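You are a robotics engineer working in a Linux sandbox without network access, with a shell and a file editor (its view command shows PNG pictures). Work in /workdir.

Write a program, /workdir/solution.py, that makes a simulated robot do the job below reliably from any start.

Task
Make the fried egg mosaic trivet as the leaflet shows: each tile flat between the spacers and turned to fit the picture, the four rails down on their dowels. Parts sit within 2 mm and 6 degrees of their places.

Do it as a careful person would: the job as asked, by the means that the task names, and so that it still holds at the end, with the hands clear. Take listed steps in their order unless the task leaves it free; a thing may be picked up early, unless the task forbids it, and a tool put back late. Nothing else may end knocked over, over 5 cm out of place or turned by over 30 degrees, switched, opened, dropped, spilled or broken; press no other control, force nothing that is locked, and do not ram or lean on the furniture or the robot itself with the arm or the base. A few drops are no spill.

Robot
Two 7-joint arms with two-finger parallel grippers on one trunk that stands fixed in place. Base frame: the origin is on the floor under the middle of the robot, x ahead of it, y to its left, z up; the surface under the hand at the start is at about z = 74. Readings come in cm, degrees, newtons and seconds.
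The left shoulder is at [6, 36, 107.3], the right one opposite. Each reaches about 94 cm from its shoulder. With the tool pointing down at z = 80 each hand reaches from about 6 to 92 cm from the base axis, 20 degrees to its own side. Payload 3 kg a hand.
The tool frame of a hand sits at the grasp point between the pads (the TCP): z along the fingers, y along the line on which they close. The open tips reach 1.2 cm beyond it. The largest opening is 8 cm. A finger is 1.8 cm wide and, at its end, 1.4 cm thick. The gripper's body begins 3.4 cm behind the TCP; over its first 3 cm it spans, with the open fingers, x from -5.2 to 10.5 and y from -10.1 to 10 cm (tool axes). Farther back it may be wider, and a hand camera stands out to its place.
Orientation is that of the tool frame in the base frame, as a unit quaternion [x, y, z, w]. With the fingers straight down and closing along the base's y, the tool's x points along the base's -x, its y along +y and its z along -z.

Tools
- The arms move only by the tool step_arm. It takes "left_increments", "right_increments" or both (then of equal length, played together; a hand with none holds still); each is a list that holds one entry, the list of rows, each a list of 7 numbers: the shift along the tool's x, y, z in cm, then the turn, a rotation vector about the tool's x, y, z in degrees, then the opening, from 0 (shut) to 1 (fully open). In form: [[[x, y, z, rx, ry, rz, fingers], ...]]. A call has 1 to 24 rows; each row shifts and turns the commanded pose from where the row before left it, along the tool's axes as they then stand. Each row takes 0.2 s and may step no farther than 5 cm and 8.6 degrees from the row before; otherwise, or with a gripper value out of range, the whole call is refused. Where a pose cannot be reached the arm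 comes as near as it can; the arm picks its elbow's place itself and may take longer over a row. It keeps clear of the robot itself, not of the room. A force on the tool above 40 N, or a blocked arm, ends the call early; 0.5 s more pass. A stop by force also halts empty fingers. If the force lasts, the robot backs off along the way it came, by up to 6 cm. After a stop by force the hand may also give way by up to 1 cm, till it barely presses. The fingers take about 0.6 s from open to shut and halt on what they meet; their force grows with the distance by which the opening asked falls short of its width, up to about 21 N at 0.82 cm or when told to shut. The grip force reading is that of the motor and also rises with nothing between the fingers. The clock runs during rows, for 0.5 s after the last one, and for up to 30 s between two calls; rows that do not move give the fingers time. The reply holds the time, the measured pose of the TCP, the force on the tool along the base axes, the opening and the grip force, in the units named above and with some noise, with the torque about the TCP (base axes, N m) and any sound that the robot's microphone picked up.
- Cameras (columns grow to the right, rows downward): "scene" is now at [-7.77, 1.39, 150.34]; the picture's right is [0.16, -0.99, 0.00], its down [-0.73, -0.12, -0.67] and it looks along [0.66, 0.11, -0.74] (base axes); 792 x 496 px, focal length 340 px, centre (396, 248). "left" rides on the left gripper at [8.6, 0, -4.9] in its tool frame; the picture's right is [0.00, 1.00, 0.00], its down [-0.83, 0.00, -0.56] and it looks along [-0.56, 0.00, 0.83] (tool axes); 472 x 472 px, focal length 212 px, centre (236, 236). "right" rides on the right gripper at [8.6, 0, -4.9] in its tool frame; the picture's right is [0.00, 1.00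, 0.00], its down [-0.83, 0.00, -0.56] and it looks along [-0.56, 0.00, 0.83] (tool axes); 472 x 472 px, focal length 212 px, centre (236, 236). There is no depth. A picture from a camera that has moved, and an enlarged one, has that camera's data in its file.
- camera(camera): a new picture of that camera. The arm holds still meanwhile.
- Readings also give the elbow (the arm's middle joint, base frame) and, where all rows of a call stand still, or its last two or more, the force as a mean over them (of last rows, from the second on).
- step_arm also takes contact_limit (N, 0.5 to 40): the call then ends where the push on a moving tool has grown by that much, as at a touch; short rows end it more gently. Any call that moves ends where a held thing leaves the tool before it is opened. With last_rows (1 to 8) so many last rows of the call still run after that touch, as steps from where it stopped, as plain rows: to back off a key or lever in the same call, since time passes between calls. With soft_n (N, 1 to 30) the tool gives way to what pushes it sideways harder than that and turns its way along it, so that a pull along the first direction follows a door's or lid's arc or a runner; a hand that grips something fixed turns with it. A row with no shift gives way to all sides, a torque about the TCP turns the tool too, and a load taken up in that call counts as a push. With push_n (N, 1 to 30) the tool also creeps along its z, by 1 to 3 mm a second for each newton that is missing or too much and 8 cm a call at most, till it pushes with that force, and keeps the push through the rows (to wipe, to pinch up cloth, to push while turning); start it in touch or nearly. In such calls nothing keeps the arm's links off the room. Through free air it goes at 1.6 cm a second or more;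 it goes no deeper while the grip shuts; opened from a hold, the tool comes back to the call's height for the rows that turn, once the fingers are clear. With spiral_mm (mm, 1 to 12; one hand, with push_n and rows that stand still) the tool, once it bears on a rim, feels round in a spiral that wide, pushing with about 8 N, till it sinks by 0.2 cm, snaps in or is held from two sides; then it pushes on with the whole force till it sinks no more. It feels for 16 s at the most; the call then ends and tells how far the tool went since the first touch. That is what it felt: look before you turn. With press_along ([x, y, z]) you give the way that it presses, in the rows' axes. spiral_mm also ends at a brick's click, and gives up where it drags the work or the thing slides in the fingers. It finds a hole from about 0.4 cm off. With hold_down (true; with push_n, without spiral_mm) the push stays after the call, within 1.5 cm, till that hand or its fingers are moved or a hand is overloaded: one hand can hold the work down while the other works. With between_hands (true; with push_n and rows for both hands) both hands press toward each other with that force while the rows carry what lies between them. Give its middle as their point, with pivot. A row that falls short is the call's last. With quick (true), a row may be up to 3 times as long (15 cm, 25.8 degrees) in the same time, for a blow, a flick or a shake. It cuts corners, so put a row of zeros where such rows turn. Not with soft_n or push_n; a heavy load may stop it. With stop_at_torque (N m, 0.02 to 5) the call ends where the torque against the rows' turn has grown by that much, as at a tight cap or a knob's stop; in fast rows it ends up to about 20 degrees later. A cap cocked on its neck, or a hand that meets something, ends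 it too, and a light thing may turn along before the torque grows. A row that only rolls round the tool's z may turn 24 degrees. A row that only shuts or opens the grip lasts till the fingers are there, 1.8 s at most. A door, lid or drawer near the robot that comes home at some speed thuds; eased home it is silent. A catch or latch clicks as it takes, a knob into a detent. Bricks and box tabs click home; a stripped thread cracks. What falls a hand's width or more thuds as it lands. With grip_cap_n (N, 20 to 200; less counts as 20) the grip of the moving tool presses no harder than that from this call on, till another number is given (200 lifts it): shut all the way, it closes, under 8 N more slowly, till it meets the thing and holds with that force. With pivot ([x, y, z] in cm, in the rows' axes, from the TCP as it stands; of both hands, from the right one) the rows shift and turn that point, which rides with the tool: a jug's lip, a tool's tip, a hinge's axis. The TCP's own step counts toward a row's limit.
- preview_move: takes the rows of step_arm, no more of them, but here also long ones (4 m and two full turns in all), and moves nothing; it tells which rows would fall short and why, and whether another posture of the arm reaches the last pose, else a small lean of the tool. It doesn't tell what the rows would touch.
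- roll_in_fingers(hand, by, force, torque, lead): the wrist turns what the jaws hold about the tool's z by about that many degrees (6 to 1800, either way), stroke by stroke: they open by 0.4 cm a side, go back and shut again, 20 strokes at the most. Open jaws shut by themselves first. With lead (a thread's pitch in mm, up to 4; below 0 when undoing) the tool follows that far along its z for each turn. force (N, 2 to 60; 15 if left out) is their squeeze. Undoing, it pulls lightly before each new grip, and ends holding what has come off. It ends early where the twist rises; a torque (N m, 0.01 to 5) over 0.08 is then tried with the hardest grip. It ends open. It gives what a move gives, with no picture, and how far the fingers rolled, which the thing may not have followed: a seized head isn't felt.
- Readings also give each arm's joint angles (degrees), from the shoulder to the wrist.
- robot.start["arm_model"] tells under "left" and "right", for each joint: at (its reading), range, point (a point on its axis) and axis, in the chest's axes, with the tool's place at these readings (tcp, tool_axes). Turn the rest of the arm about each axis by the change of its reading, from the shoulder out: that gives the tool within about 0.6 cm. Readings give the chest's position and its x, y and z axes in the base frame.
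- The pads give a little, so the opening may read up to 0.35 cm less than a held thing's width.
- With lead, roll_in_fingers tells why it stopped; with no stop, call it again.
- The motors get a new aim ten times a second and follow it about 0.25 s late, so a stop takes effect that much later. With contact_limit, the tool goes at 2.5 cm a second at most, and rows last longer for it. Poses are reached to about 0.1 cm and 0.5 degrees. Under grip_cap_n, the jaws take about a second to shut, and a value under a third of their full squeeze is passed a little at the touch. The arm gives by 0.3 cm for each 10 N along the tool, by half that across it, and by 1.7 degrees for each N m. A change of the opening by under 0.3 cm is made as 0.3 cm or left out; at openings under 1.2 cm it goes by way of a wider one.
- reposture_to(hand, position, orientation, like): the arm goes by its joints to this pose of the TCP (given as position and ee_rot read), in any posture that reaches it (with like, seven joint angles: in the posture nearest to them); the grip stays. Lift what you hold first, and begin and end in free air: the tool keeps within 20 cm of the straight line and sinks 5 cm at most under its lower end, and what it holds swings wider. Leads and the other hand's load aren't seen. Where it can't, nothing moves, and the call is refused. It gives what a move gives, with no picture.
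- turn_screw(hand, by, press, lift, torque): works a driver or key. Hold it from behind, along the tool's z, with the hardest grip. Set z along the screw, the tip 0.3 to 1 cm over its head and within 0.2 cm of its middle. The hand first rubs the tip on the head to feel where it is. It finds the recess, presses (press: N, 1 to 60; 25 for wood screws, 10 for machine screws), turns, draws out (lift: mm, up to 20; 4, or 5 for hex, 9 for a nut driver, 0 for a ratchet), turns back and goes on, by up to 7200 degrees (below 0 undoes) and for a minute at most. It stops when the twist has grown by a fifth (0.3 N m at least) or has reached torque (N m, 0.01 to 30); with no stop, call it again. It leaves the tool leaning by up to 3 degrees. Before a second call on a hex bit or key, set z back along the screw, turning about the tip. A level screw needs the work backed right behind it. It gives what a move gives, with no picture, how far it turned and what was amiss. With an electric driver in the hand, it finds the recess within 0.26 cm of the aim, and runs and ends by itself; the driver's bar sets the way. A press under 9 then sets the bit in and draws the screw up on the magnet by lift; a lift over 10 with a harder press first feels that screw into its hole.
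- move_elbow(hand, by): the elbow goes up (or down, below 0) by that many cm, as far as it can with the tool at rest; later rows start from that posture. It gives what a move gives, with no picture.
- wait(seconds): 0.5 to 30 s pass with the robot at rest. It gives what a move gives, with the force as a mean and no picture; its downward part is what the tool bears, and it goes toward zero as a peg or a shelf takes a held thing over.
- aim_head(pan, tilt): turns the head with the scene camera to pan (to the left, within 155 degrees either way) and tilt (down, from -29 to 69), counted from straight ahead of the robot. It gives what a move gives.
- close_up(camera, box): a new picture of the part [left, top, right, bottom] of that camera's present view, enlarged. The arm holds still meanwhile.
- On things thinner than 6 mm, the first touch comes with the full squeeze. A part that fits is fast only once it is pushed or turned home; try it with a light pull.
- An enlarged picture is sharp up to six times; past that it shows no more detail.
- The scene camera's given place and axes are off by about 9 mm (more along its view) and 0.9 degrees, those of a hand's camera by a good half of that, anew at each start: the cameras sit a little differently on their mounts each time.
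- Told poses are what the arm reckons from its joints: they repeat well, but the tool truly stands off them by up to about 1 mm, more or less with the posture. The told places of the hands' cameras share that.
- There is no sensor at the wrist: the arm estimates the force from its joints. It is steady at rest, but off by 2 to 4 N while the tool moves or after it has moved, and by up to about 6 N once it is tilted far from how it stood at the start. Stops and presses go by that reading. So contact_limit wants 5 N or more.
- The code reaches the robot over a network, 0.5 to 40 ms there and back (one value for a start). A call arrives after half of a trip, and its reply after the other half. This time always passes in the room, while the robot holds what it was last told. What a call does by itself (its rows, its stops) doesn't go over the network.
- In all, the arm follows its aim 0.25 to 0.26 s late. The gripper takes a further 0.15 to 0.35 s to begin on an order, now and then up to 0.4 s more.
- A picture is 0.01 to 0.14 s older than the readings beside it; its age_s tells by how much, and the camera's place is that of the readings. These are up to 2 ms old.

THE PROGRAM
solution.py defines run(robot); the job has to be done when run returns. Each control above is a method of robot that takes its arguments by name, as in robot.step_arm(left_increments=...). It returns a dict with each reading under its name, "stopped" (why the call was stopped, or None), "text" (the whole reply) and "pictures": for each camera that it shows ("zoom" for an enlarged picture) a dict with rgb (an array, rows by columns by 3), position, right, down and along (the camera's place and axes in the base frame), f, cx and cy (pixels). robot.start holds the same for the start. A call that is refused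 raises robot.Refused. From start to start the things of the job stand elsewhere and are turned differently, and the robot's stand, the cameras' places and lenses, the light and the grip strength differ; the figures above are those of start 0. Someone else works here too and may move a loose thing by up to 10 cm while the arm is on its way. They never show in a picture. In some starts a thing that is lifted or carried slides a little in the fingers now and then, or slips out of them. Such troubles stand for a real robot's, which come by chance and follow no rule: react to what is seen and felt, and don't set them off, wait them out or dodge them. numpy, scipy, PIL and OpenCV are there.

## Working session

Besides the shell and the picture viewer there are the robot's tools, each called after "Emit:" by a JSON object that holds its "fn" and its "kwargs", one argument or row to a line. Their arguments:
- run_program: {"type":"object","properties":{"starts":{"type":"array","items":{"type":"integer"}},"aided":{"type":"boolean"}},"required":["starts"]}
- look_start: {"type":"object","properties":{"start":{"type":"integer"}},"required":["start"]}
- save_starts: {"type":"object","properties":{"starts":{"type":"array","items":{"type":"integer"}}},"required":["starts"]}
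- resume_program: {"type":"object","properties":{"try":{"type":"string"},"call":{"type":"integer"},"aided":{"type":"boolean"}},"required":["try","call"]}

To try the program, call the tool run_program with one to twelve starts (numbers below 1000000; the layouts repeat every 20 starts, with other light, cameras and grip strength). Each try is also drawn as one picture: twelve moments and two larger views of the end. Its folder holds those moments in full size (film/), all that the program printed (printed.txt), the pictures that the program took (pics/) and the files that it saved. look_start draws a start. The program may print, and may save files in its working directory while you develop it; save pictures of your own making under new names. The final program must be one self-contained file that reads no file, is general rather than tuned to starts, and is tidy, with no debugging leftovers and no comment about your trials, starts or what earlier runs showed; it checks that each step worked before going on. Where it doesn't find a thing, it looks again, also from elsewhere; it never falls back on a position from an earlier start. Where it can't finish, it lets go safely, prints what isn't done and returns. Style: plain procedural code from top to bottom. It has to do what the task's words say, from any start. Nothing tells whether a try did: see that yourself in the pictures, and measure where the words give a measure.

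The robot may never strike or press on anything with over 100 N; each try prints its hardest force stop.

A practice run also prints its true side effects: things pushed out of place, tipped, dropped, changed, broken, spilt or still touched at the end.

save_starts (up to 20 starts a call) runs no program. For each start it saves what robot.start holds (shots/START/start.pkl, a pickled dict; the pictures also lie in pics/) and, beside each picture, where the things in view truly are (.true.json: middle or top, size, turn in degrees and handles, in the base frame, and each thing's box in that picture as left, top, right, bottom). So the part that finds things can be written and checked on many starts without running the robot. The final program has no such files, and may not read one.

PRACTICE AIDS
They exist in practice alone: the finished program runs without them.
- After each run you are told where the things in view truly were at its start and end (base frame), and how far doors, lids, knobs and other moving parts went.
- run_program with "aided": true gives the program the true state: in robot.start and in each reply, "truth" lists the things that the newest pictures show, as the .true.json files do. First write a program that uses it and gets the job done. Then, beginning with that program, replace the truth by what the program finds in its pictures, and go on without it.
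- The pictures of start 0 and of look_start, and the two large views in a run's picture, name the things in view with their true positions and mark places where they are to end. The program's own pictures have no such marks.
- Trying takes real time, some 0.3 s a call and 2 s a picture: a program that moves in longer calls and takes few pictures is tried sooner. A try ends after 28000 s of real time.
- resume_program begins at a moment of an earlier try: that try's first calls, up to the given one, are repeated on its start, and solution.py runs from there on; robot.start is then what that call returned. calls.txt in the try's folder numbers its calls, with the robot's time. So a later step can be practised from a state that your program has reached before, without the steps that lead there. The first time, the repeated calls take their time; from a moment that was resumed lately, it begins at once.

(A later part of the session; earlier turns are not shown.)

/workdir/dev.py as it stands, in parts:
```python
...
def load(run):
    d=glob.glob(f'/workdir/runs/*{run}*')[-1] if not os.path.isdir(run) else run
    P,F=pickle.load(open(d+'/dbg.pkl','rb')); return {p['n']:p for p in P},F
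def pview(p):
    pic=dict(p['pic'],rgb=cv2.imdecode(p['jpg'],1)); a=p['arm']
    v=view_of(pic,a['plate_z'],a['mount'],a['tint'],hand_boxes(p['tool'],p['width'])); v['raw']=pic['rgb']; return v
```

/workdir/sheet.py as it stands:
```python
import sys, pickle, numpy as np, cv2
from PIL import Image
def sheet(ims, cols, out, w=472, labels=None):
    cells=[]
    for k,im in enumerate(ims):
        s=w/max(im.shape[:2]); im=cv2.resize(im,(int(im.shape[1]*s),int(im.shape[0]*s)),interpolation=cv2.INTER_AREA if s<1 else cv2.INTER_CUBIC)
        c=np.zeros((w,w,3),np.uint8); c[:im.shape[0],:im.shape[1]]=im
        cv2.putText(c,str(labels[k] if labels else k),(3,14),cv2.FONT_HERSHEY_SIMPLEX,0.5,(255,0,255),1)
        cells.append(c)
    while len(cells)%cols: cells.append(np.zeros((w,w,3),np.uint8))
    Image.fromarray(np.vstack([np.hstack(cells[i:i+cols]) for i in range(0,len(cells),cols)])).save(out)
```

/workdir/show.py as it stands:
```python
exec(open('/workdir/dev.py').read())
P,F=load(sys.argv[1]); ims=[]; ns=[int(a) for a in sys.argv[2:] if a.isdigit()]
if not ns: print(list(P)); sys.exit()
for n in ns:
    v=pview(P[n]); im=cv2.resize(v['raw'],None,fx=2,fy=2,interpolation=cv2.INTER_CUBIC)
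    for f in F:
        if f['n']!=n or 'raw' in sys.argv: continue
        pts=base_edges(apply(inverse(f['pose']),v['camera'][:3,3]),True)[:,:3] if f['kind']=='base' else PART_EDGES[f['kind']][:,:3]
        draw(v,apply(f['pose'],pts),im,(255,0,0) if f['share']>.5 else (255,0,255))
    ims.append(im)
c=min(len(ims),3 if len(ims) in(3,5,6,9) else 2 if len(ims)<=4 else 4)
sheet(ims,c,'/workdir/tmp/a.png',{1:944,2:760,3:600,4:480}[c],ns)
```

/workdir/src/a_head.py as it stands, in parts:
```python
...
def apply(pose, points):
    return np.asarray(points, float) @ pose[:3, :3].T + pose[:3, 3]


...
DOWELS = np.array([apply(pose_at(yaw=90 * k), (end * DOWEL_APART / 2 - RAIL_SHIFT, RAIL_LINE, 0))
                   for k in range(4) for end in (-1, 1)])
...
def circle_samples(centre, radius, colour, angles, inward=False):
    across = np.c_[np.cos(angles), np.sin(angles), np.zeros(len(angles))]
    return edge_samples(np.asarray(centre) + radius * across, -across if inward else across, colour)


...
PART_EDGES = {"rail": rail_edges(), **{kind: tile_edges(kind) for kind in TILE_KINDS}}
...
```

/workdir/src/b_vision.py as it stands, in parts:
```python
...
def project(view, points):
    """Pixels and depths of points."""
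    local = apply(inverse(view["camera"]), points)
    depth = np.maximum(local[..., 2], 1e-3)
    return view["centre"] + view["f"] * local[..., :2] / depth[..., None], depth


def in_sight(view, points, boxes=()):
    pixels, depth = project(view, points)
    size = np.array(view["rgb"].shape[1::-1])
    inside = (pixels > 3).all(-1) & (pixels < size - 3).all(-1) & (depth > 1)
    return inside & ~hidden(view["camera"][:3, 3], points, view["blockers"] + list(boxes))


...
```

```bash
cd /workdir; python lg.py '009_start2' | tail -40; python lg.py '009_start5' | tail -30; cat t_res.py t_res2.py
```

```text
67 l near right yolk c.64
    72 STOP why=in row 1 (left hand): the held thing left the tool at=[51.91 26.41 76.47] F=[-.30 .40 .40] w=3.49
 h d.44 l0 ok
85 l far right yolk c2.33 h d.62 l.63 SLOT[.15 .03 .15 .07 -5.52 .06] share=.90 face=.67
    106 nudged z=1.14 F=[-3.50 1.40 5.70]
 ok
111 l far edge 1 c.47 h d.45 l.02 ok
129 l left edge 1 c.42
    134 STOP why=in row 1 (left hand): the held thing left the tool at=[66.84 18.78 76.48] F=[1.70 0 -2.00] w=3.49
 h d.45 l0 ok
147 l far edge 2 c1.81
    152 STOP why=in row 1 (left hand): the held thing left the tool at=[59.29 18.76 76.45] F=[2.00 .40 -1.50] w=3.49
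 h d.46 l.46 ok
167 r left edge 2 c2.11
    172 STOP why=in row 1 (right hand): the held thing left the tool at=[44.12 -19.67 76.50] F=[1.60 .20 -.10] w=3.49
 HELDheld=([-.07 -.01 -.15 -.04 -4.12 -.56], .86) base=([0 -.02 -.05 .07 .22 -.09], .81) HELDheld=([.07 0 .01 -.37 -.03 -.07], .79) base=([-.02 .06 -.01 .03 .13 .07], .82) d.34 l.43 ok
188 r near edge 1 c.55 h d.48 l-.01 ok
206 r right edge 1 c.46
    211 STOP why=in row 1 (right hand): the held thing left the tool at=[45.37 -12.53 76.48] F=[-.40 -.10 0] w=3.49
 h d.51 l.04 ok
226 l near edge 2 c2.16
    231 STOP why=in row 1 (left hand): the held thing left the tool at=[59.29 26.33 76.45] F=[.30 -1.60 .10] w=3.49
 h d.44 l.47 ok
246 r right edge 2 c5.97
    251 STOP why=in row 1 (right hand): the held thing left the tool at=[66.55 -19.85 76.42] F=[.60 -.40 -.50] w=3.49
 HELDheld=([-.06 -.03 .12 .01 2.75 .01], .88) base=([.04 -.03 -.01 -.02 .15 -.13], .86) HELDheld=([-.01 0 0 .18 1.16 .06], .66) base=([.01 .01 -.04 0 .18 .04], .85) d.59 l.65 ok
267 r far left corner c2.99 off.70,0
    272 STOP why=in row 1 (right hand): the held thing left the tool at=[67.24 -12.15 76.48] F=[1.60 -1.00 -1.30] w=3.49
 h d.49 l.50 ok
285 r near right corner c3.16 off.70,0
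    290 STOP why=in row 1 (right hand): the held thing left the tool at=[60.89 -11.44 76.46] F=[.70 .50 0] w=3.49
 HELDheld=([-.41 .05 -.26 -1.21 4.49 1.19], .87) base=([.01 -.04 -.03 -.04 .08 -.10], .81) HELDheld=([.45 -.07 .28 .38 -4.16 -.91], .95) base=([-.05 .04 -.02 .03 .13 0], .83) HELDheld=([-.44 .10 -.22 -.87 4.02 1.57], .83) base=([.03 -.02 -.05 -.15 .16 -.01], .82) HELDheld=([.42 -.14 .23 1.01 -3.98 -1.62], .91) base=([-.03 -.01 -.09 -.07 .22 .05], .83) h d.47 l.47 SLOT[.04 -.01 .07 -.31 -5.33 -.25] share=1.00 face=1.00
    318 nudged z=.88 F=[-.20 0 6.90]
 ok
323 r near left corner c3.06 off.70,0 HELDheld=([.08 .11 -.01 -.20 -.14 .02], 1.00) base=([-.03 0 .03 .03 -.02 .09], .69) d.48 l.47 ok
341 r far right corner c3.46 off.70,0 h d.44 l.41 ok
361 l near rail c1.94 h d.73 l.38 ok
377 l right rail c1.68 h d.69 l1.03 h d.68 l1.00 h d.70 l1.09 h d.70 l1.11 h d.72 l1.03
    405 insert r=False
    408 end real=655.66
230 l right edge 2 c2.29
    235 STOP why=in row 1 (left hand): the held thing left the tool at=[37.47 -8.63 76.38] F=[-2.00 .20 1.20] w=3.49
 h d.45 l.46 ok
248 l far left corner c2.85 off.70,0
    253 STOP why=in row 1 (left hand): the held thing left the tool at=[53.34 -1.62 76.43] F=[-2.70 .80 -.20] w=3.49
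    256 STOP why=in row 4 (left hand): the held thing left the tool at=[55.61 7.57 79.47] F=[-.90 1.10 .20] w=0
    256 travel r=False
    256 carry r=False
    260 spot_stray centre=[54.91 7.57] r=[54.18 2.79 .43 27.42 .13 -3.78] score=.85 truth=((c, (54.30, 3.00, 76.00), -3.00, 27))
261 l far left corner c9.64 h d.33 l.49 ok
280 l near left corner c3.44 off.70,0
    285 STOP why=in row 1 (left hand): the held thing left the tool at=[52.91 -9.23 76.42] F=[-1.40 -.70 1.60] w=3.49
 h d.44 l.42 ok
298 l near right corner c3.44 off.70,0
    303 STOP why=in row 1 (left hand): the held thing left the tool at=[45.52 -8.98 76.40] F=[-2.70 1.90 1.30] w=3.49
 h d.48 l.48 ok
316 l far right corner c3.71 off0,-.70
    321 STOP why=in row 1 (left hand): the held thing left the tool at=[60.86 .34 76.33] F=[-1.20 2.20 1.50] w=3.49
 HELDheld=([.01 -.04 .06 .53 -.34 .24], 1.00) base=([.08 -.02 0 -.17 0 -.11], .64) d.54 l.54 ok
334 l near rail c2.14 h d.84 l.43 SLOT[.12 -.11 .30 .31 -1.66 -.04] share=.92 face=1.00
    352 spot_stray centre=[42.68 13.27] r=[42.78 13.33 1.20 -4.86 -4.41 87.54] score=.92 truth=((f, (42.80, 13.30, 76.60), -92.00, 0))
    352 plan_direct r=None
    353 plan_relay hand=left to=[37.72 14.36 .10 0 0 87.71] part=[42.78 13.33] grip=[0 .28 .72 0 20.38 178.84] cost=6.36
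367 l near rail c1.51
    369 sight_part r=None
    369 take r=False
374 r near rail c2.20 HELDheld=([-.14 -.05 -.10 1.00 .44 .03], .92) base=([-.07 .44 -.01 -.27 .04 -.65], .51)
    385 sight_held ok=(True, False) held=([.03 .02 .02 .50 -.05 -.01], .99) base=([0 .02 .01 -.25 .08 .09], .46)
    385 insert r=False
    388 end real=613.33
exec(open('/workdir/dev.py').read())
def resid(v,pose,rows,reach):
    R=moved_samples(pose,rows); px,nrm,c=find_edges(v,R,reach)
    p0=project(v,R[:,:3])[0]; g=((project(v,R[:,:3]+0.01*R[:,3:6])[0]-p0)*nrm).sum(1)/0.01
    return ((px-p0)*nrm).sum(1)/g, c, in_sight(v,R[:,:3])
if __name__=='__main__':
  for run in sys.argv[1:]:
    P,F=load(run)
    for f in F:
        p=P.get(f['n'])
        if p is None or f['kind'] in('base','rail') or p['pic']['f']<500 or f['spread'][0]!=0.4: continue
        v=pview(p); kind=f['kind']; rows=PART_EDGES[kind]; rim=rows[:-21].copy(); rim[:,6:9]=0
        pose,share=fit_model([v],f['pose'],lambda e,r:rim,(.3,.3,.3,.5,.5,2),(.12,.08,.08))
        r,c,s=resid(v,pose,rows[-21:],.35); r2,c2,_=resid(v,pose,rim,.08)
        eye=apply(inverse(pose),v['camera'][:3,3])
        sides=[np.median(r2[(rim[:,3:6]@d>.9)]) for d in ([1,0,0],[0,1,0],[-1,0,0],[0,-1,0])]
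        print(f['n'],kind,eye.round(0),(pose[2,3]).round(2),round(share,2),r[[0,3,7,10,13,17,20]].round(3),np.round(sides,3))
exec(open('/workdir/t_res.py').read().split("if __name__")[0])
for run in sys.argv[1:]:
    P,F=load(run); acc={}
    for f in F:
        p=P.get(f['n'])
        if p is None or f['kind'] in('base','rail') or p['pic']['f']<500 or f['spread'][0] not in(0.4,0.3): continue
        v=pview(p); kind=f['kind']; held=f['spread'][0]==0.3
        pose,share=fit_part([v],kind,f['guess'],f['spread'],(0.5, 0.3, 0.2, 0.12, 0.08),p['tool'] if held else None)
        rows=PART_EDGES[kind].copy(); col=(rows[:,6:9]==FALLS['white']).all(1); rows[col,6:9]=0
        r,c,s=resid(v,pose,rows,.08); eye=apply(inverse(pose),v['camera'][:3,3]); e=eye[:2]/np.linalg.norm(eye[:2])
        d=rows[:,3:5]@e; rim=np.arange(len(rows))<len(rows)-21
        if held: s&=~((np.abs(d)<.5)&rim&(np.abs(rows[:,:2]@e)<1.2))
        for name,m in (('near',d>.7),('far',d<-.7),('side',abs(d)<.7)):
            for cn,cm in (('w',col),('p',~col)):
                mm=m&cm&rim&s&(c>10)
                if mm.sum()>2: acc.setdefault((held,name,cn),[]).append(np.median(r[mm]))
        acc.setdefault((held,kind,''),[]).append(np.median(r[~rim]))
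        if held: print(f['n'],kind,'held',six_of(inverse(p['tool']@POINTING_DOWN)@pose@pose_at(yaw=-90*round(yaw_of(inverse(p['tool']@POINTING_DOWN)@pose)/90))).round(2),round(share,2))
        else: print(f['n'],kind,'slot',six_of(inverse(f['guess'])@pose).round(2),round(pose[2,3],2),round(share,2))
    for k in sorted(acc): print(k,np.mean(acc[k]).round(3),np.std(acc[k]).round(3),end='; ')
    print()
```

View /workdir/tmp/a.png

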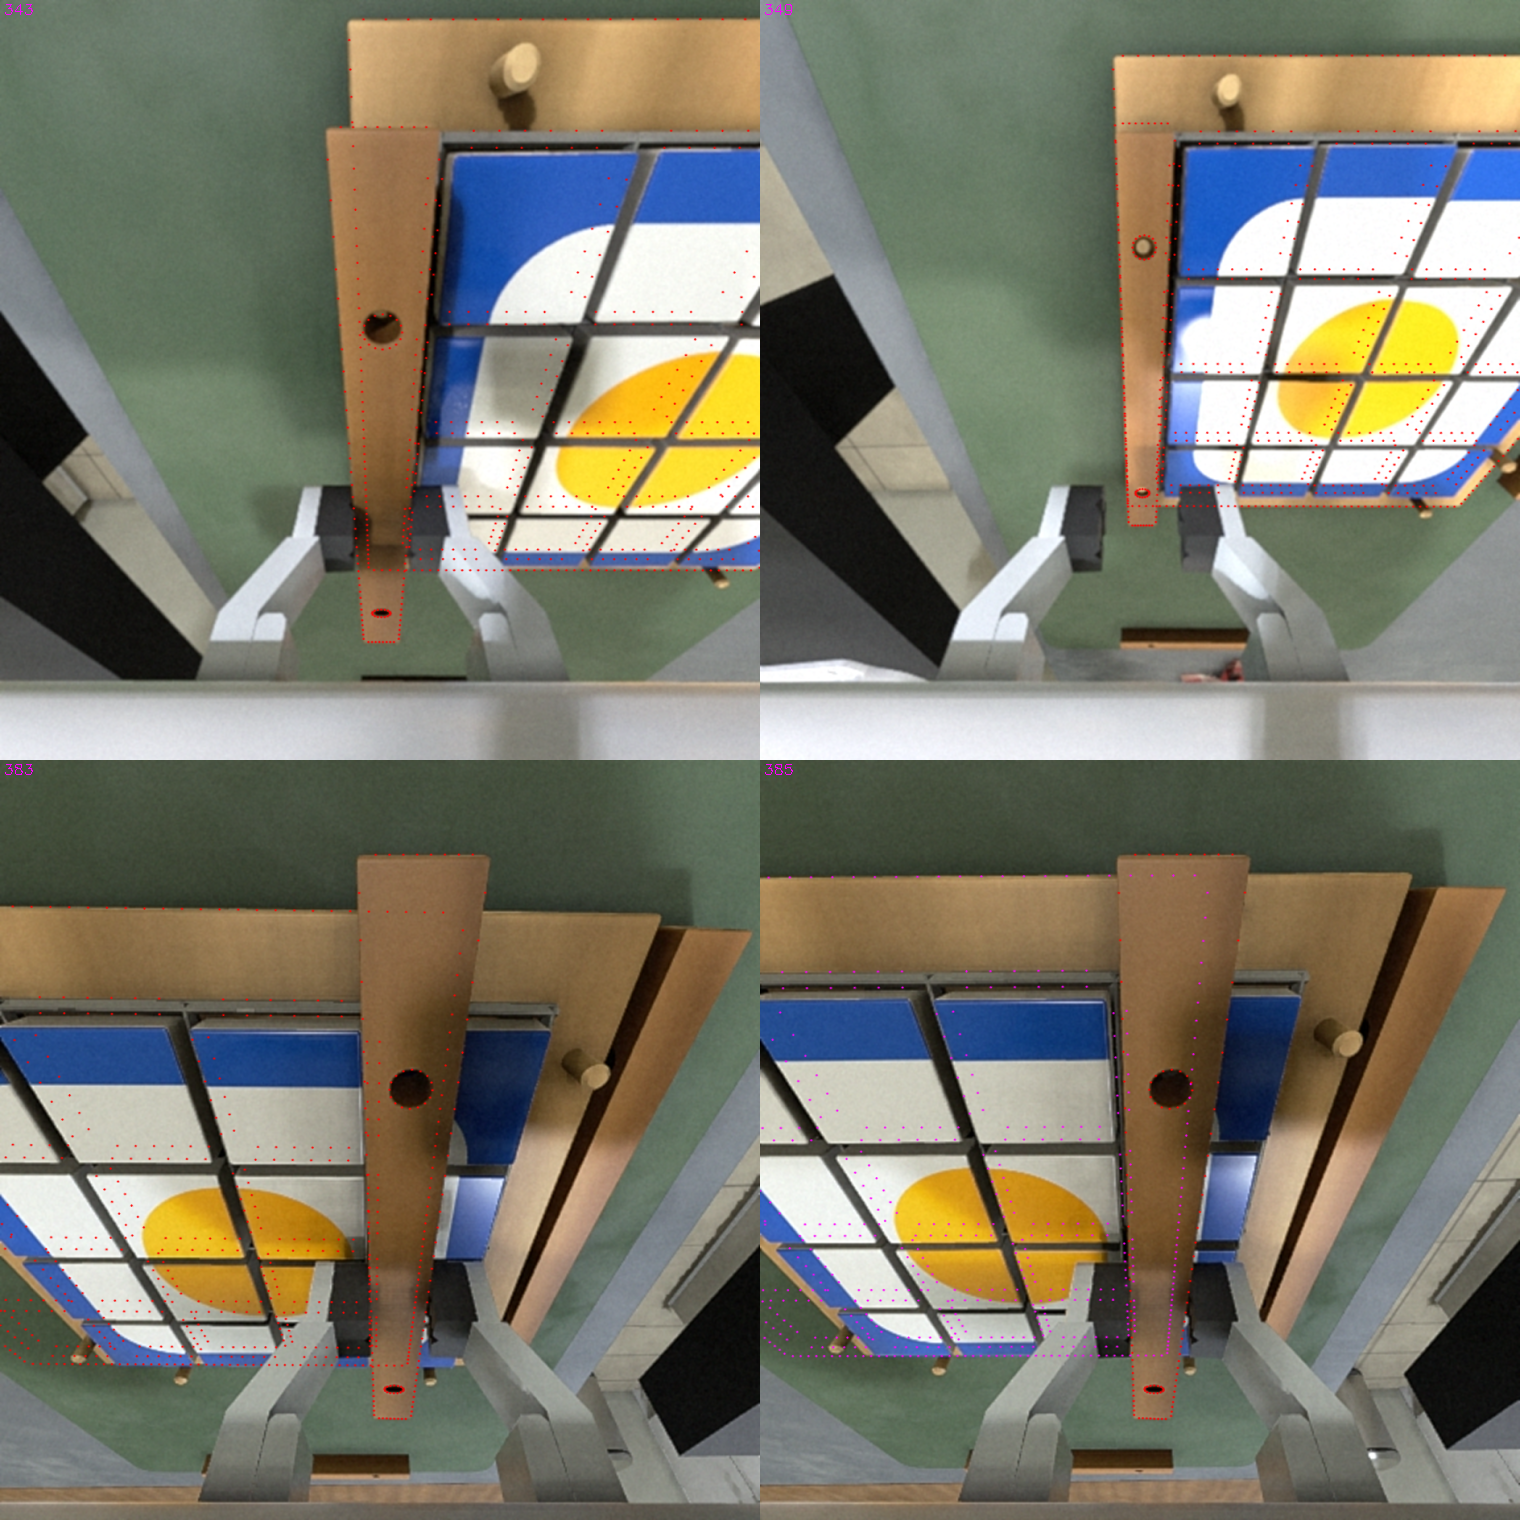

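```bash
cd /workdir && python show.py 009_start2; grep -n "" runs/009_start2/log.txt | tail -32 | cut -c1-260; python show.py 009_start2 370 376 386 390; ls runs/009_start2 runs/009_start2/film
```

```text
[4, 6, 8, 10, 15, 19, 21, 23, 25, 30, 33, 40, 41, 47, 48, 51, 58, 59, 65, 66, 69, 76, 77, 83, 84, 87, 94, 95, 101, 102, 109, 110, 113, 120, 121, 127, 128, 131, 138, 139, 145, 146, 149, 156, 157, 163, 164, 169, 176, 177, 179, 180, 186, 187, 190, 197, 198, 204, 205, 208, 215, 216, 222, 223, 228, 235, 236, 242, 243, 248, 255, 256, 258, 259, 265, 266, 269, 276, 277, 283, 284, 287, 294, 295, 297, 298, 300, 301, 303, 304, 306, 307, 313, 314, 321, 322, 325, 332, 333, 339, 340, 343, 350, 351, 357, 358, 363, 370, 376, 379, 386, 390, 394, 398, 402]
119: 340  406.6 slot name=near left corner tile off=[-0.01 -0.03 -0.01 -0.32 0.01 0.26] share=1.00 face=1.00
120: 341  406.6 plan_direct hand=right to=far right corner tile part=[59.03 -19.70] grip=[0.70 -0.00 0.77 0.00 -0.00 180.00] cost=3.46
121: 343  410.0 sight_part r=[0.02 0.00 -0.01 -0.01 -0.02 -0.34]
122: 351  419.6 sight_held ok=(True, True) held=([0.01 -0.09 -0.03 -0.71 0.53 0.68], 0.97) base=([-0.02 -0.02 -0.02 -0.04 -0.24 -0.10], 0.80)
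123: 353  420.5 STOP why=in row 14 (right hand): the force on the tool changed by as much as at=[63.69 -3.51 78.17] F=[0.30 0.10 0.70] w=3.49
124: 353  423.9 down kind=corner depth=0.44 left=0.41 miss=[0.07 0.02 -0.41 0.00 0.00 -0.07]
125: 358  427.1 slot name=far right corner tile off=[-0.03 -0.03 -0.06 -0.32 0.16 0.12] share=1.00 face=1.00
126: 361  432.2 plan_direct hand=left to=near rail part=[55.87 34.80] grip=[0.00 0.00 0.55 0.00 -0.00 0.00] cost=1.94
127: 363  434.4 sight_part r=[0.03 0.07 -0.01 0.00 0.05 -0.19]
128: 370  444.5 sight_held ok=(True, True) held=([-0.00 0.07 0.03 0.78 0.17 -0.08], 0.90) base=([0.04 -0.00 -0.06 0.13 0.08 0.19], 0.84)
129: 372  445.4 STOP why=in row 14 (left hand): the force on the tool changed by as much as  at=[48.69 2.60 78.17] F=[0.10 -0.50 -0.10] w=1.48
130: 372  448.7 down kind=rail depth=0.73 left=0.38 miss=[0.02 0.03 -0.38 -0.08 0.08 0.07]
131: 376  452.2 slot name=near rail off=[0.04 -0.06 0.02 -0.41 -0.11 0.32] share=0.97 face=1.00
132: 377  452.2 plan_direct hand=left to=right rail part=[42.74 3.50] grip=[0.00 0.00 0.55 0.00 -0.00 180.00] cost=1.68
133: 379  453.6 sight_part r=[-0.13 0.01 -0.05 -0.00 -0.10 -0.03]
134: 386  463.4 sight_held ok=(True, True) held=([-0.05 -0.10 -0.01 0.03 -0.02 0.09], 0.88) base=([-0.08 -0.04 0.06 -0.14 0.22 -0.17], 0.77)
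135: 388  464.2 STOP why=in row 8 (left hand): the force on the tool changed by as much as w at=[58.36 -5.83 78.99] F=[-0.20 -0.20 -0.90] w=1.48
136: 388  466.4 down kind=rail depth=0.69 left=1.03 miss=[-0.04 -0.00 -1.03 0.00 0.11 -0.00]
137: 390  467.2 sight_held ok=(True, True) held=([-0.00 -0.00 -0.01 -0.37 -0.44 -0.07], 0.96) base=([0.03 0.02 0.05 -0.15 0.22 0.10], 0.80)
138: 392  468.1 STOP why=in row 8 (left hand): the force on the tool changed by as much as w at=[58.42 -5.83 78.96] F=[0.40 0.10 -1.60] w=1.48
139: 392  470.2 down kind=rail depth=0.68 left=1.00 miss=[-0.05 -0.01 -1.00 0.00 0.11 -0.30]
140: 394  470.9 sight_held ok=(True, True) held=([-0.02 -0.01 0.02 0.22 -0.27 -0.03], 0.94) base=([-0.03 -0.02 0.03 -0.13 0.17 -0.04], 0.79)
141: 396  471.8 STOP why=in row 8 (left hand): the force on the tool changed by as much as w at=[58.33 -5.91 79.01] F=[0.20 0.40 -0.30] w=1.48
142: 396  473.9 down kind=rail depth=0.70 left=1.09 miss=[-0.03 -0.06 -1.09 0.12 -0.00 0.14]
143: 398  474.6 sight_held ok=(True, True) held=([0.03 -0.01 -0.00 0.23 -0.23 0.04], 0.93) base=([0.01 0.00 0.02 -0.15 0.10 0.01], 0.80)
144: 400  475.5 STOP why=in row 8 (left hand): the force on the tool changed by as much as w at=[58.36 -5.91 79.02] F=[-0.60 -0.50 -0.80] w=1.48
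145: 400  477.6 down kind=rail depth=0.70 left=1.11 miss=[-0.01 -0.07 -1.11 -0.00 0.00 0.11]
146: 402  478.3 sight_held ok=(True, True) held=([-0.00 -0.00 0.01 0.11 0.09 0.01], 0.91) base=([-0.01 0.03 0.09 -0.08 0.16 -0.02], 0.78)
147: 404  479.2 STOP why=in row 8 (left hand): the force on the tool changed by as much as w at=[58.40 -5.83 78.98] F=[-0.80 1.00 -1.50] w=1.48
148: 404  481.2 down kind=rail depth=0.72 left=1.03 miss=[-0.05 -0.02 -1.03 -0.11 0.23 -0.37]
149: 405  482.0 insert r=False
150: 408  487.5 end real=655.66
runs/009_start2:
calls.txt
dbg.pkl
film
film.png
log.txt
pics
printed.txt
solution.py

runs/009_start2/film:
00_0s.png
01_27s.png
02_55s.png
03_82s.png
04_108s.png
05_140s.png
06_166s.png
07_207s.png
08_260s.png
09_323s.png
10_399s.png
11_488s.png
```

View /workdir/tmp/a.png

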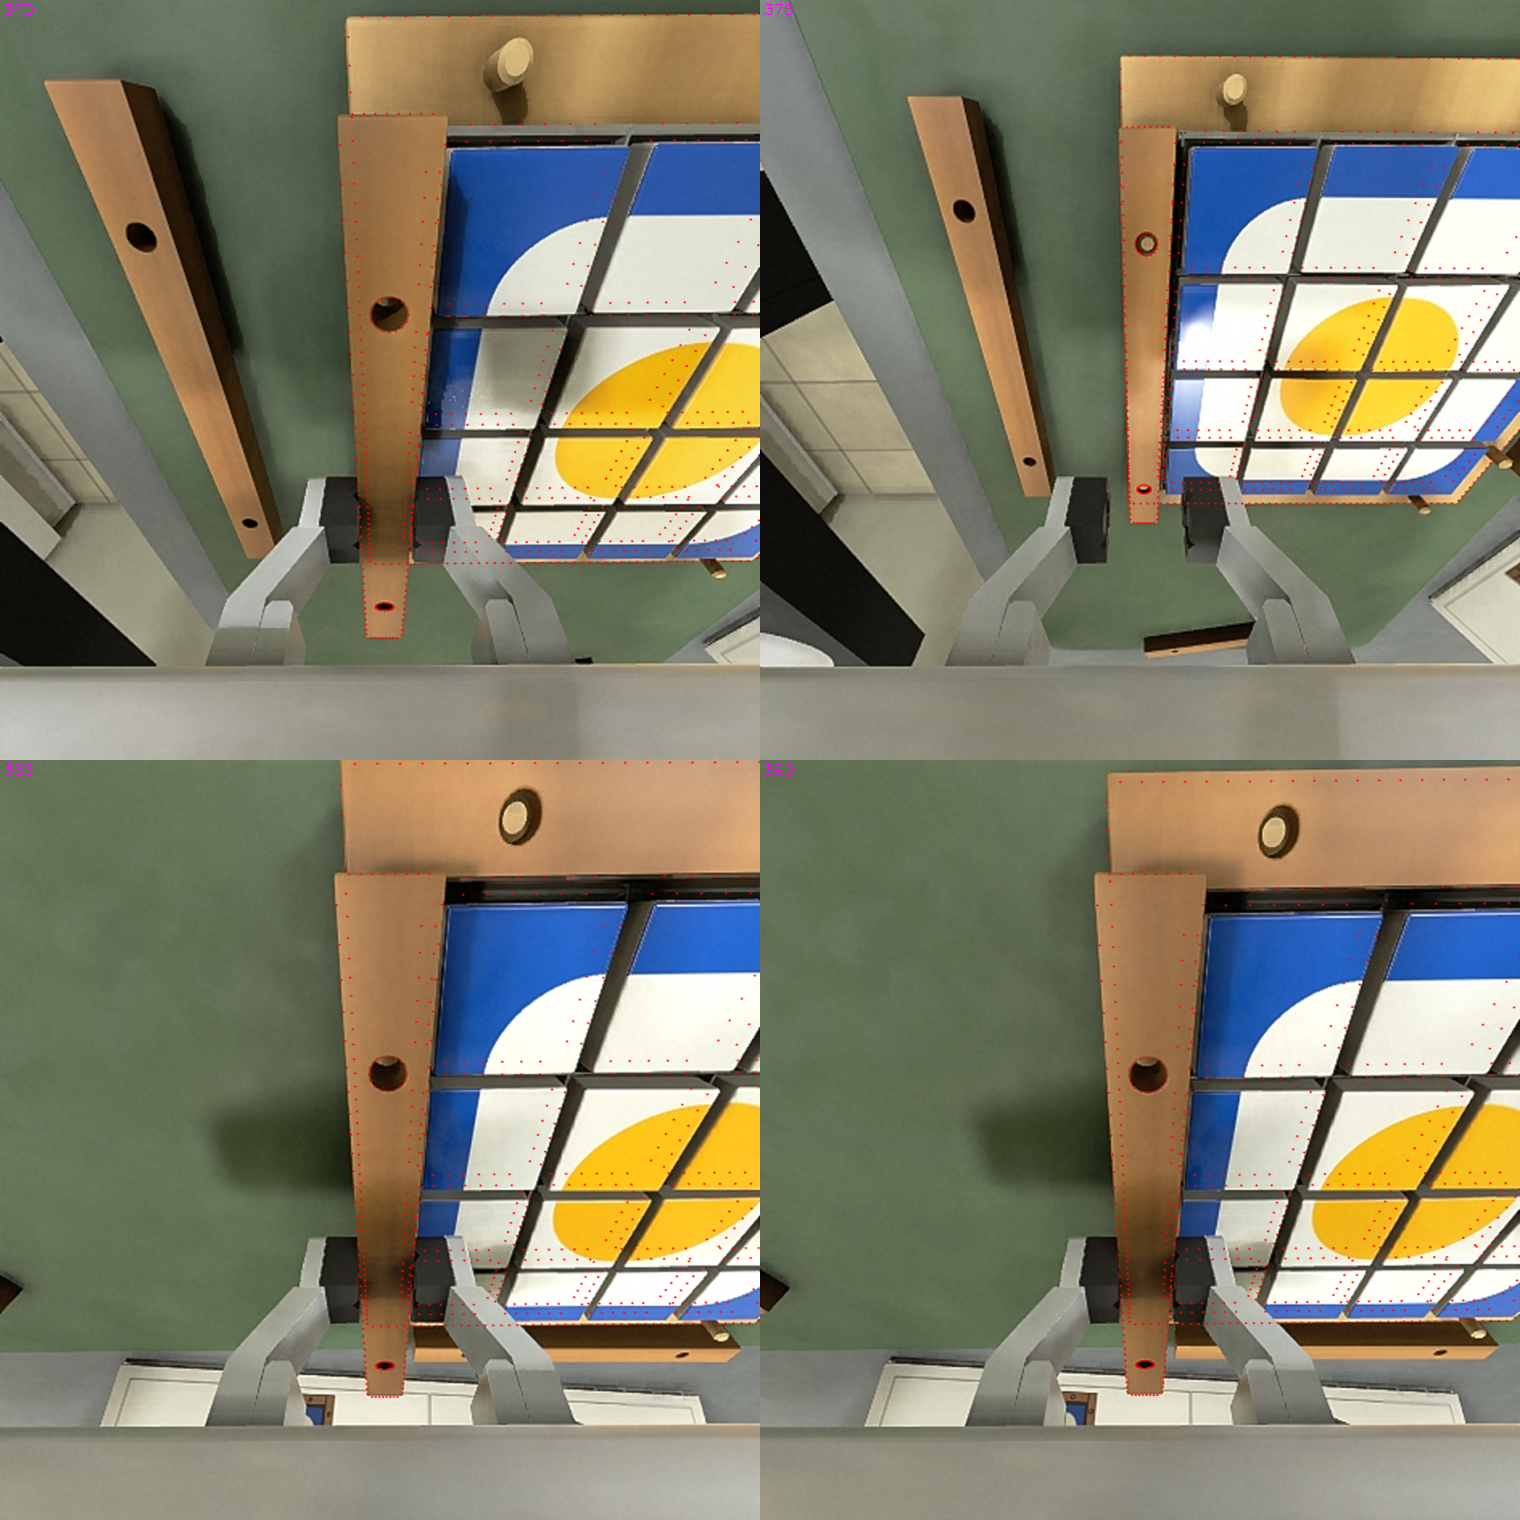

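```bash
cd /workdir && cat > t_dow.py <<'E'
exec(open('/workdir/dev.py').read())
P,F=load(sys.argv[1]); ims=[]; lab=[]
for n in map(int,sys.argv[2:]):
    v=pview(P[n]); fb=[f for f in F if f['n']==n and f['kind']=='base'][-1]; base=fb['pose']
    fr=[f for f in F if f['n']==n and f['kind']=='rail']
    for k,d in enumerate(DOWELS):
        c=apply(base,d+(0,0,1.1))
        px,dep=project(v,c[None])
        if not in_sight(v,c[None])[0] and not (0<px[0,0]<472 and 0<px[0,1]<400): continue
        r=max(1.1*v['f']/dep[0],10); x0,y0=int(px[0,0]-r),int(px[0,1]-r); w=int(2*r); s=300/w
        M=np.array([[s,0,-x0*s+0.5*s-0.5],[0,s,-y0*s+0.5*s-0.5]]); im=cv2.warpAffine(v['raw'],M,(300,300),flags=cv2.INTER_CUBIC)
        def dr(pts,col):
            for u,vv in project(v,pts)[0]: cv2.circle(im,(int(((u-x0)*s-.5)*16),int(((vv-y0)*s-.5)*16)),14,col,-1,cv2.LINE_AA,4)
        a=np.arange(16)*np.pi/8
        dr(apply(base,circle_samples(d+(0,0,1.1),.22,'any',a)[:,:3]),(255,0,0))
        dr(apply(base,circle_samples(d,.3,'any',a)[:,:3]),(0,0,255))
        for f in fr[-1:]: dr(apply(f['pose'],PART_EDGES['rail'][:,:3]),(0,255,0))
        ims.append(im); lab.append(f'{n} d{k} {dep[0]:.0f}')
sheet(ims,5,'/workdir/tmp/a.png',300,lab)
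E
python t_dow.py 009_start2 357 363 370 376 386
```

```text
Traceback (most recent call last):
  File "/workdir/t_dow.py", line 4, in <module>
    v=pview(P[n]); fb=[f for f in F if f['n']==n and f['kind']=='base'][-1]; base=fb['pose']
                      ~~~~~~~~~~~~~~~~~~~~~~~~~~~~~~~~~~~~~~~~~~~~~~~~~^^^^
IndexError: list index out of range
```

View /workdir/tmp/a.png

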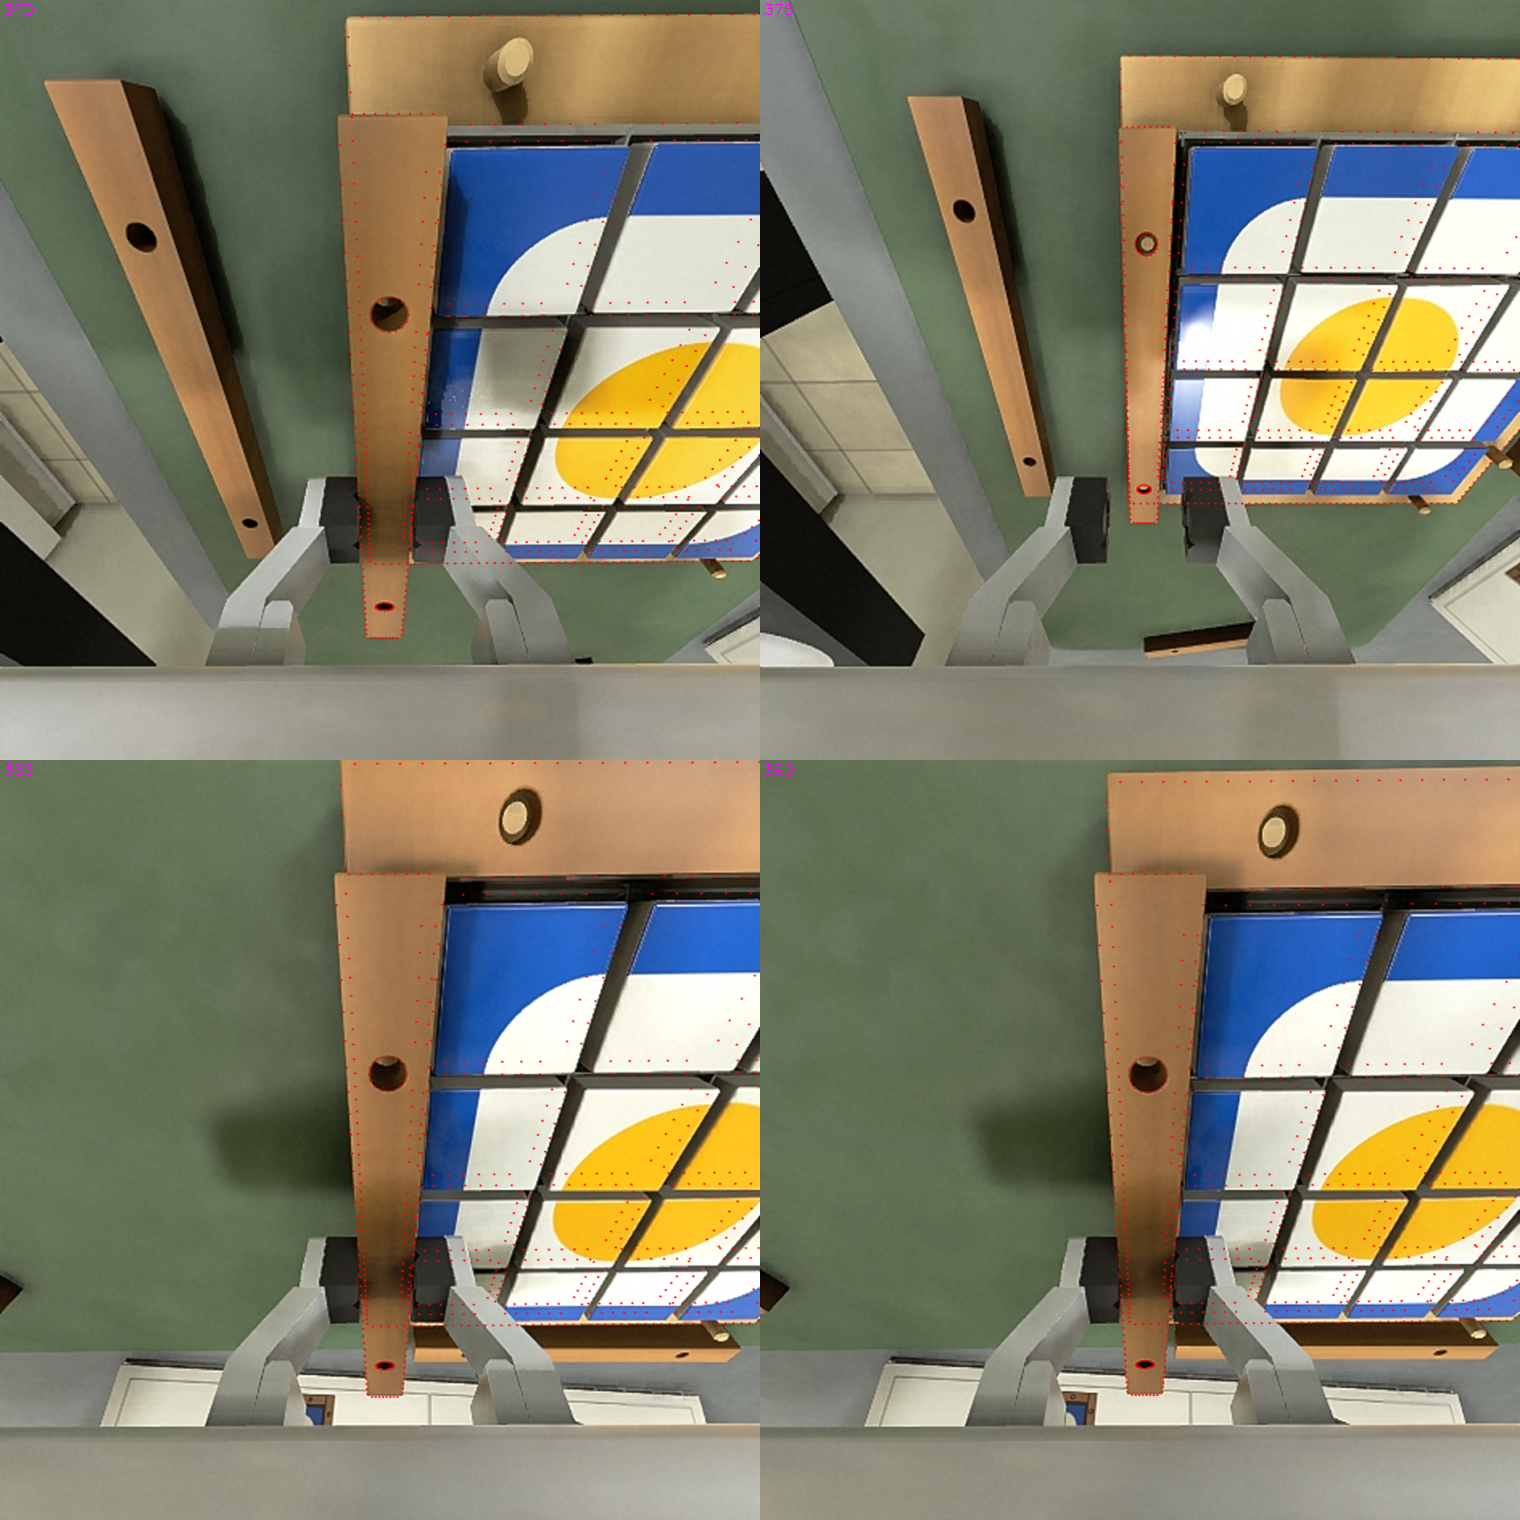

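```bash
cd /workdir && python t_dow.py 009_start2 357 370 376 386 402 && echo ok
```

```text
ok
```

View /workdir/tmp/a.png

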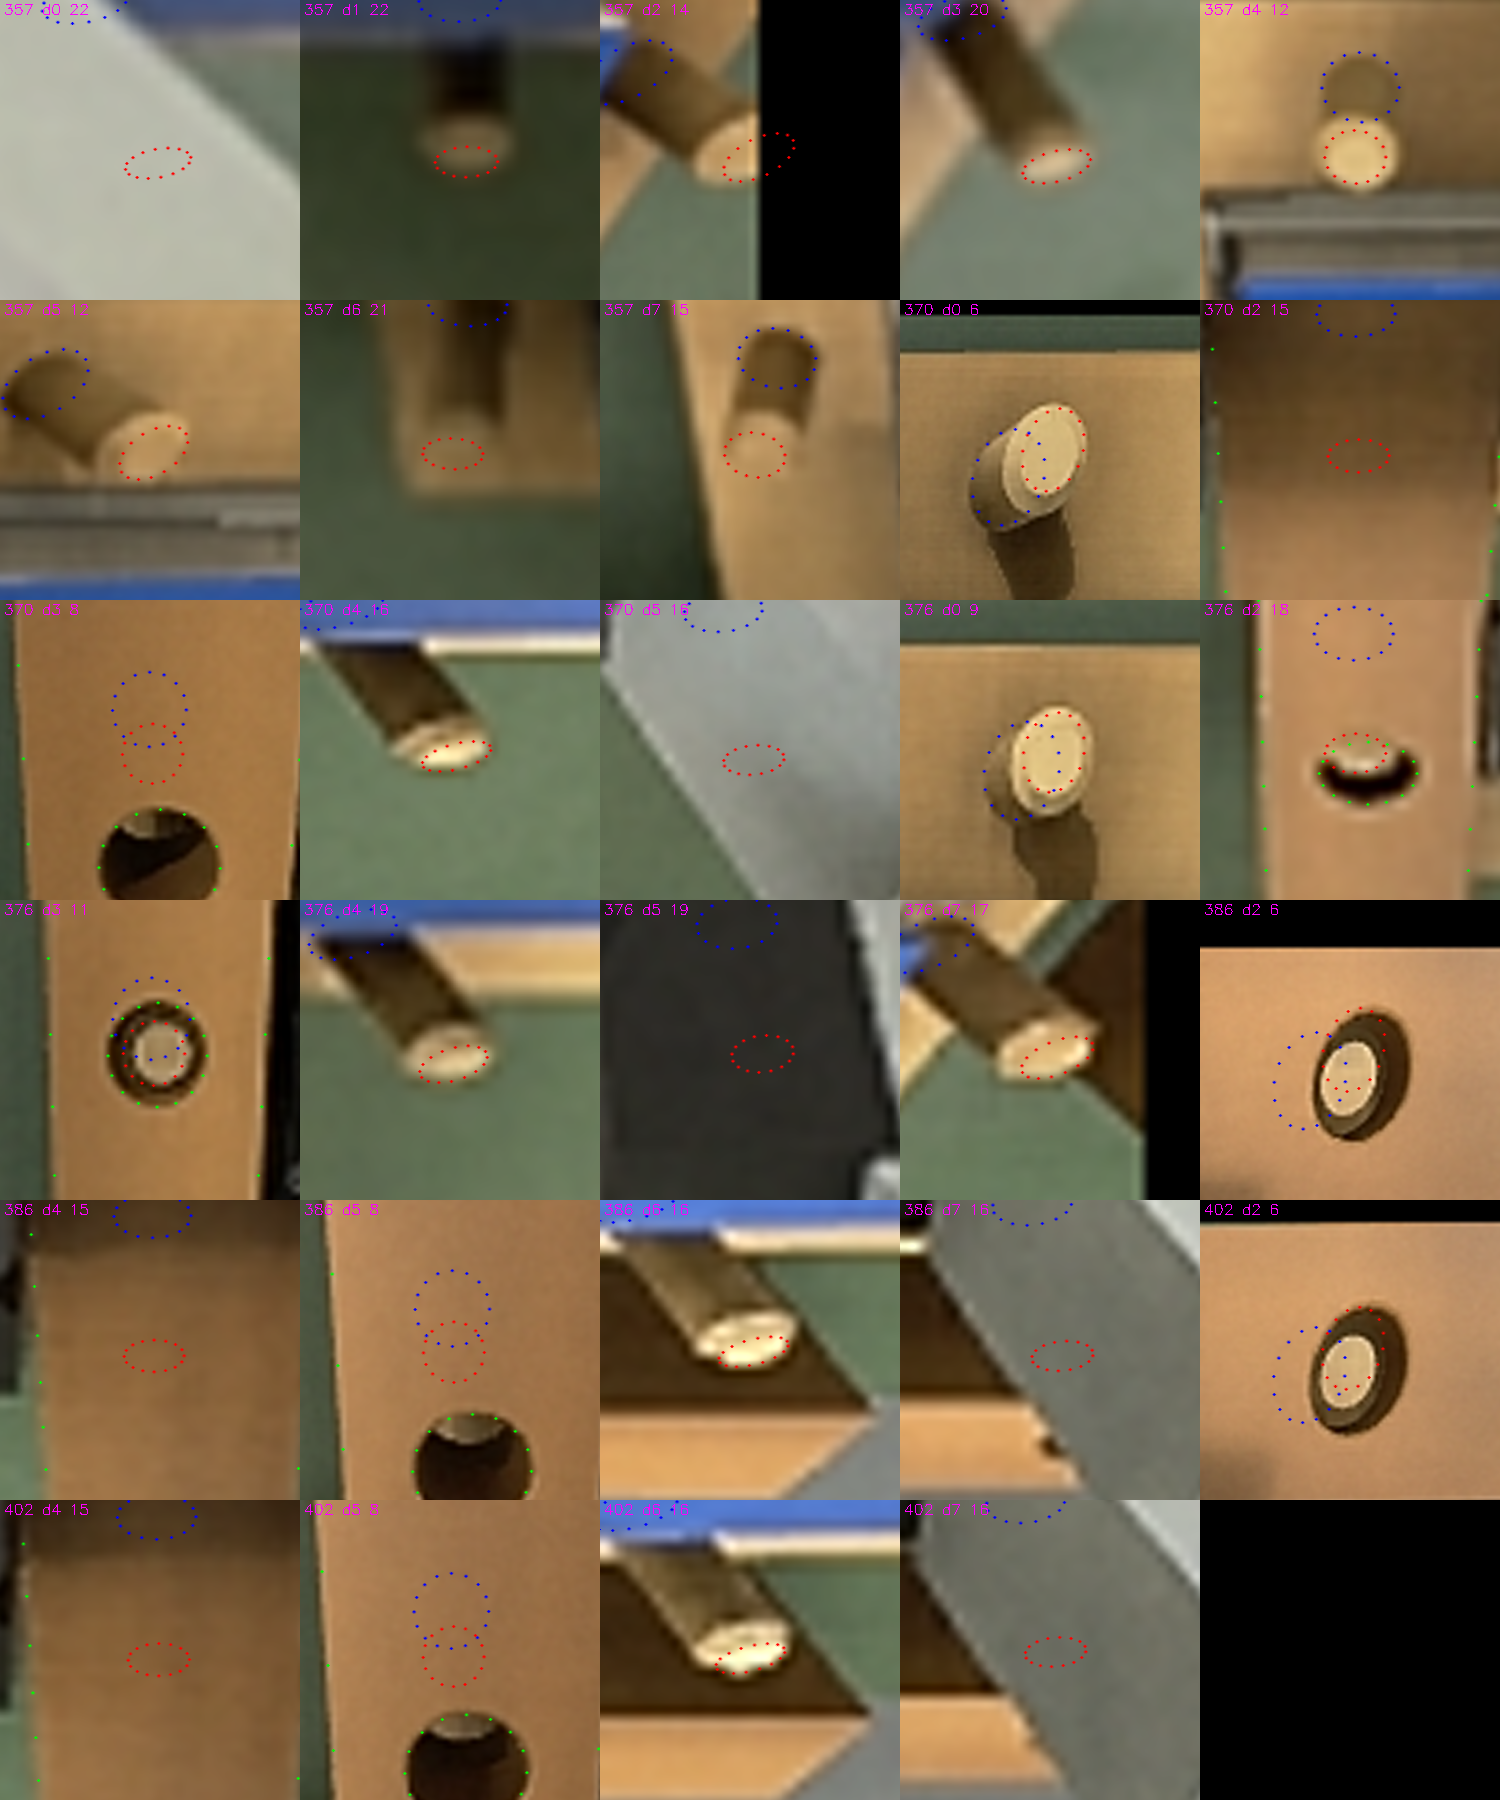

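```bash
cd /workdir && python show.py 009_start2 295 298 177 256
```

```text
(no output)
```

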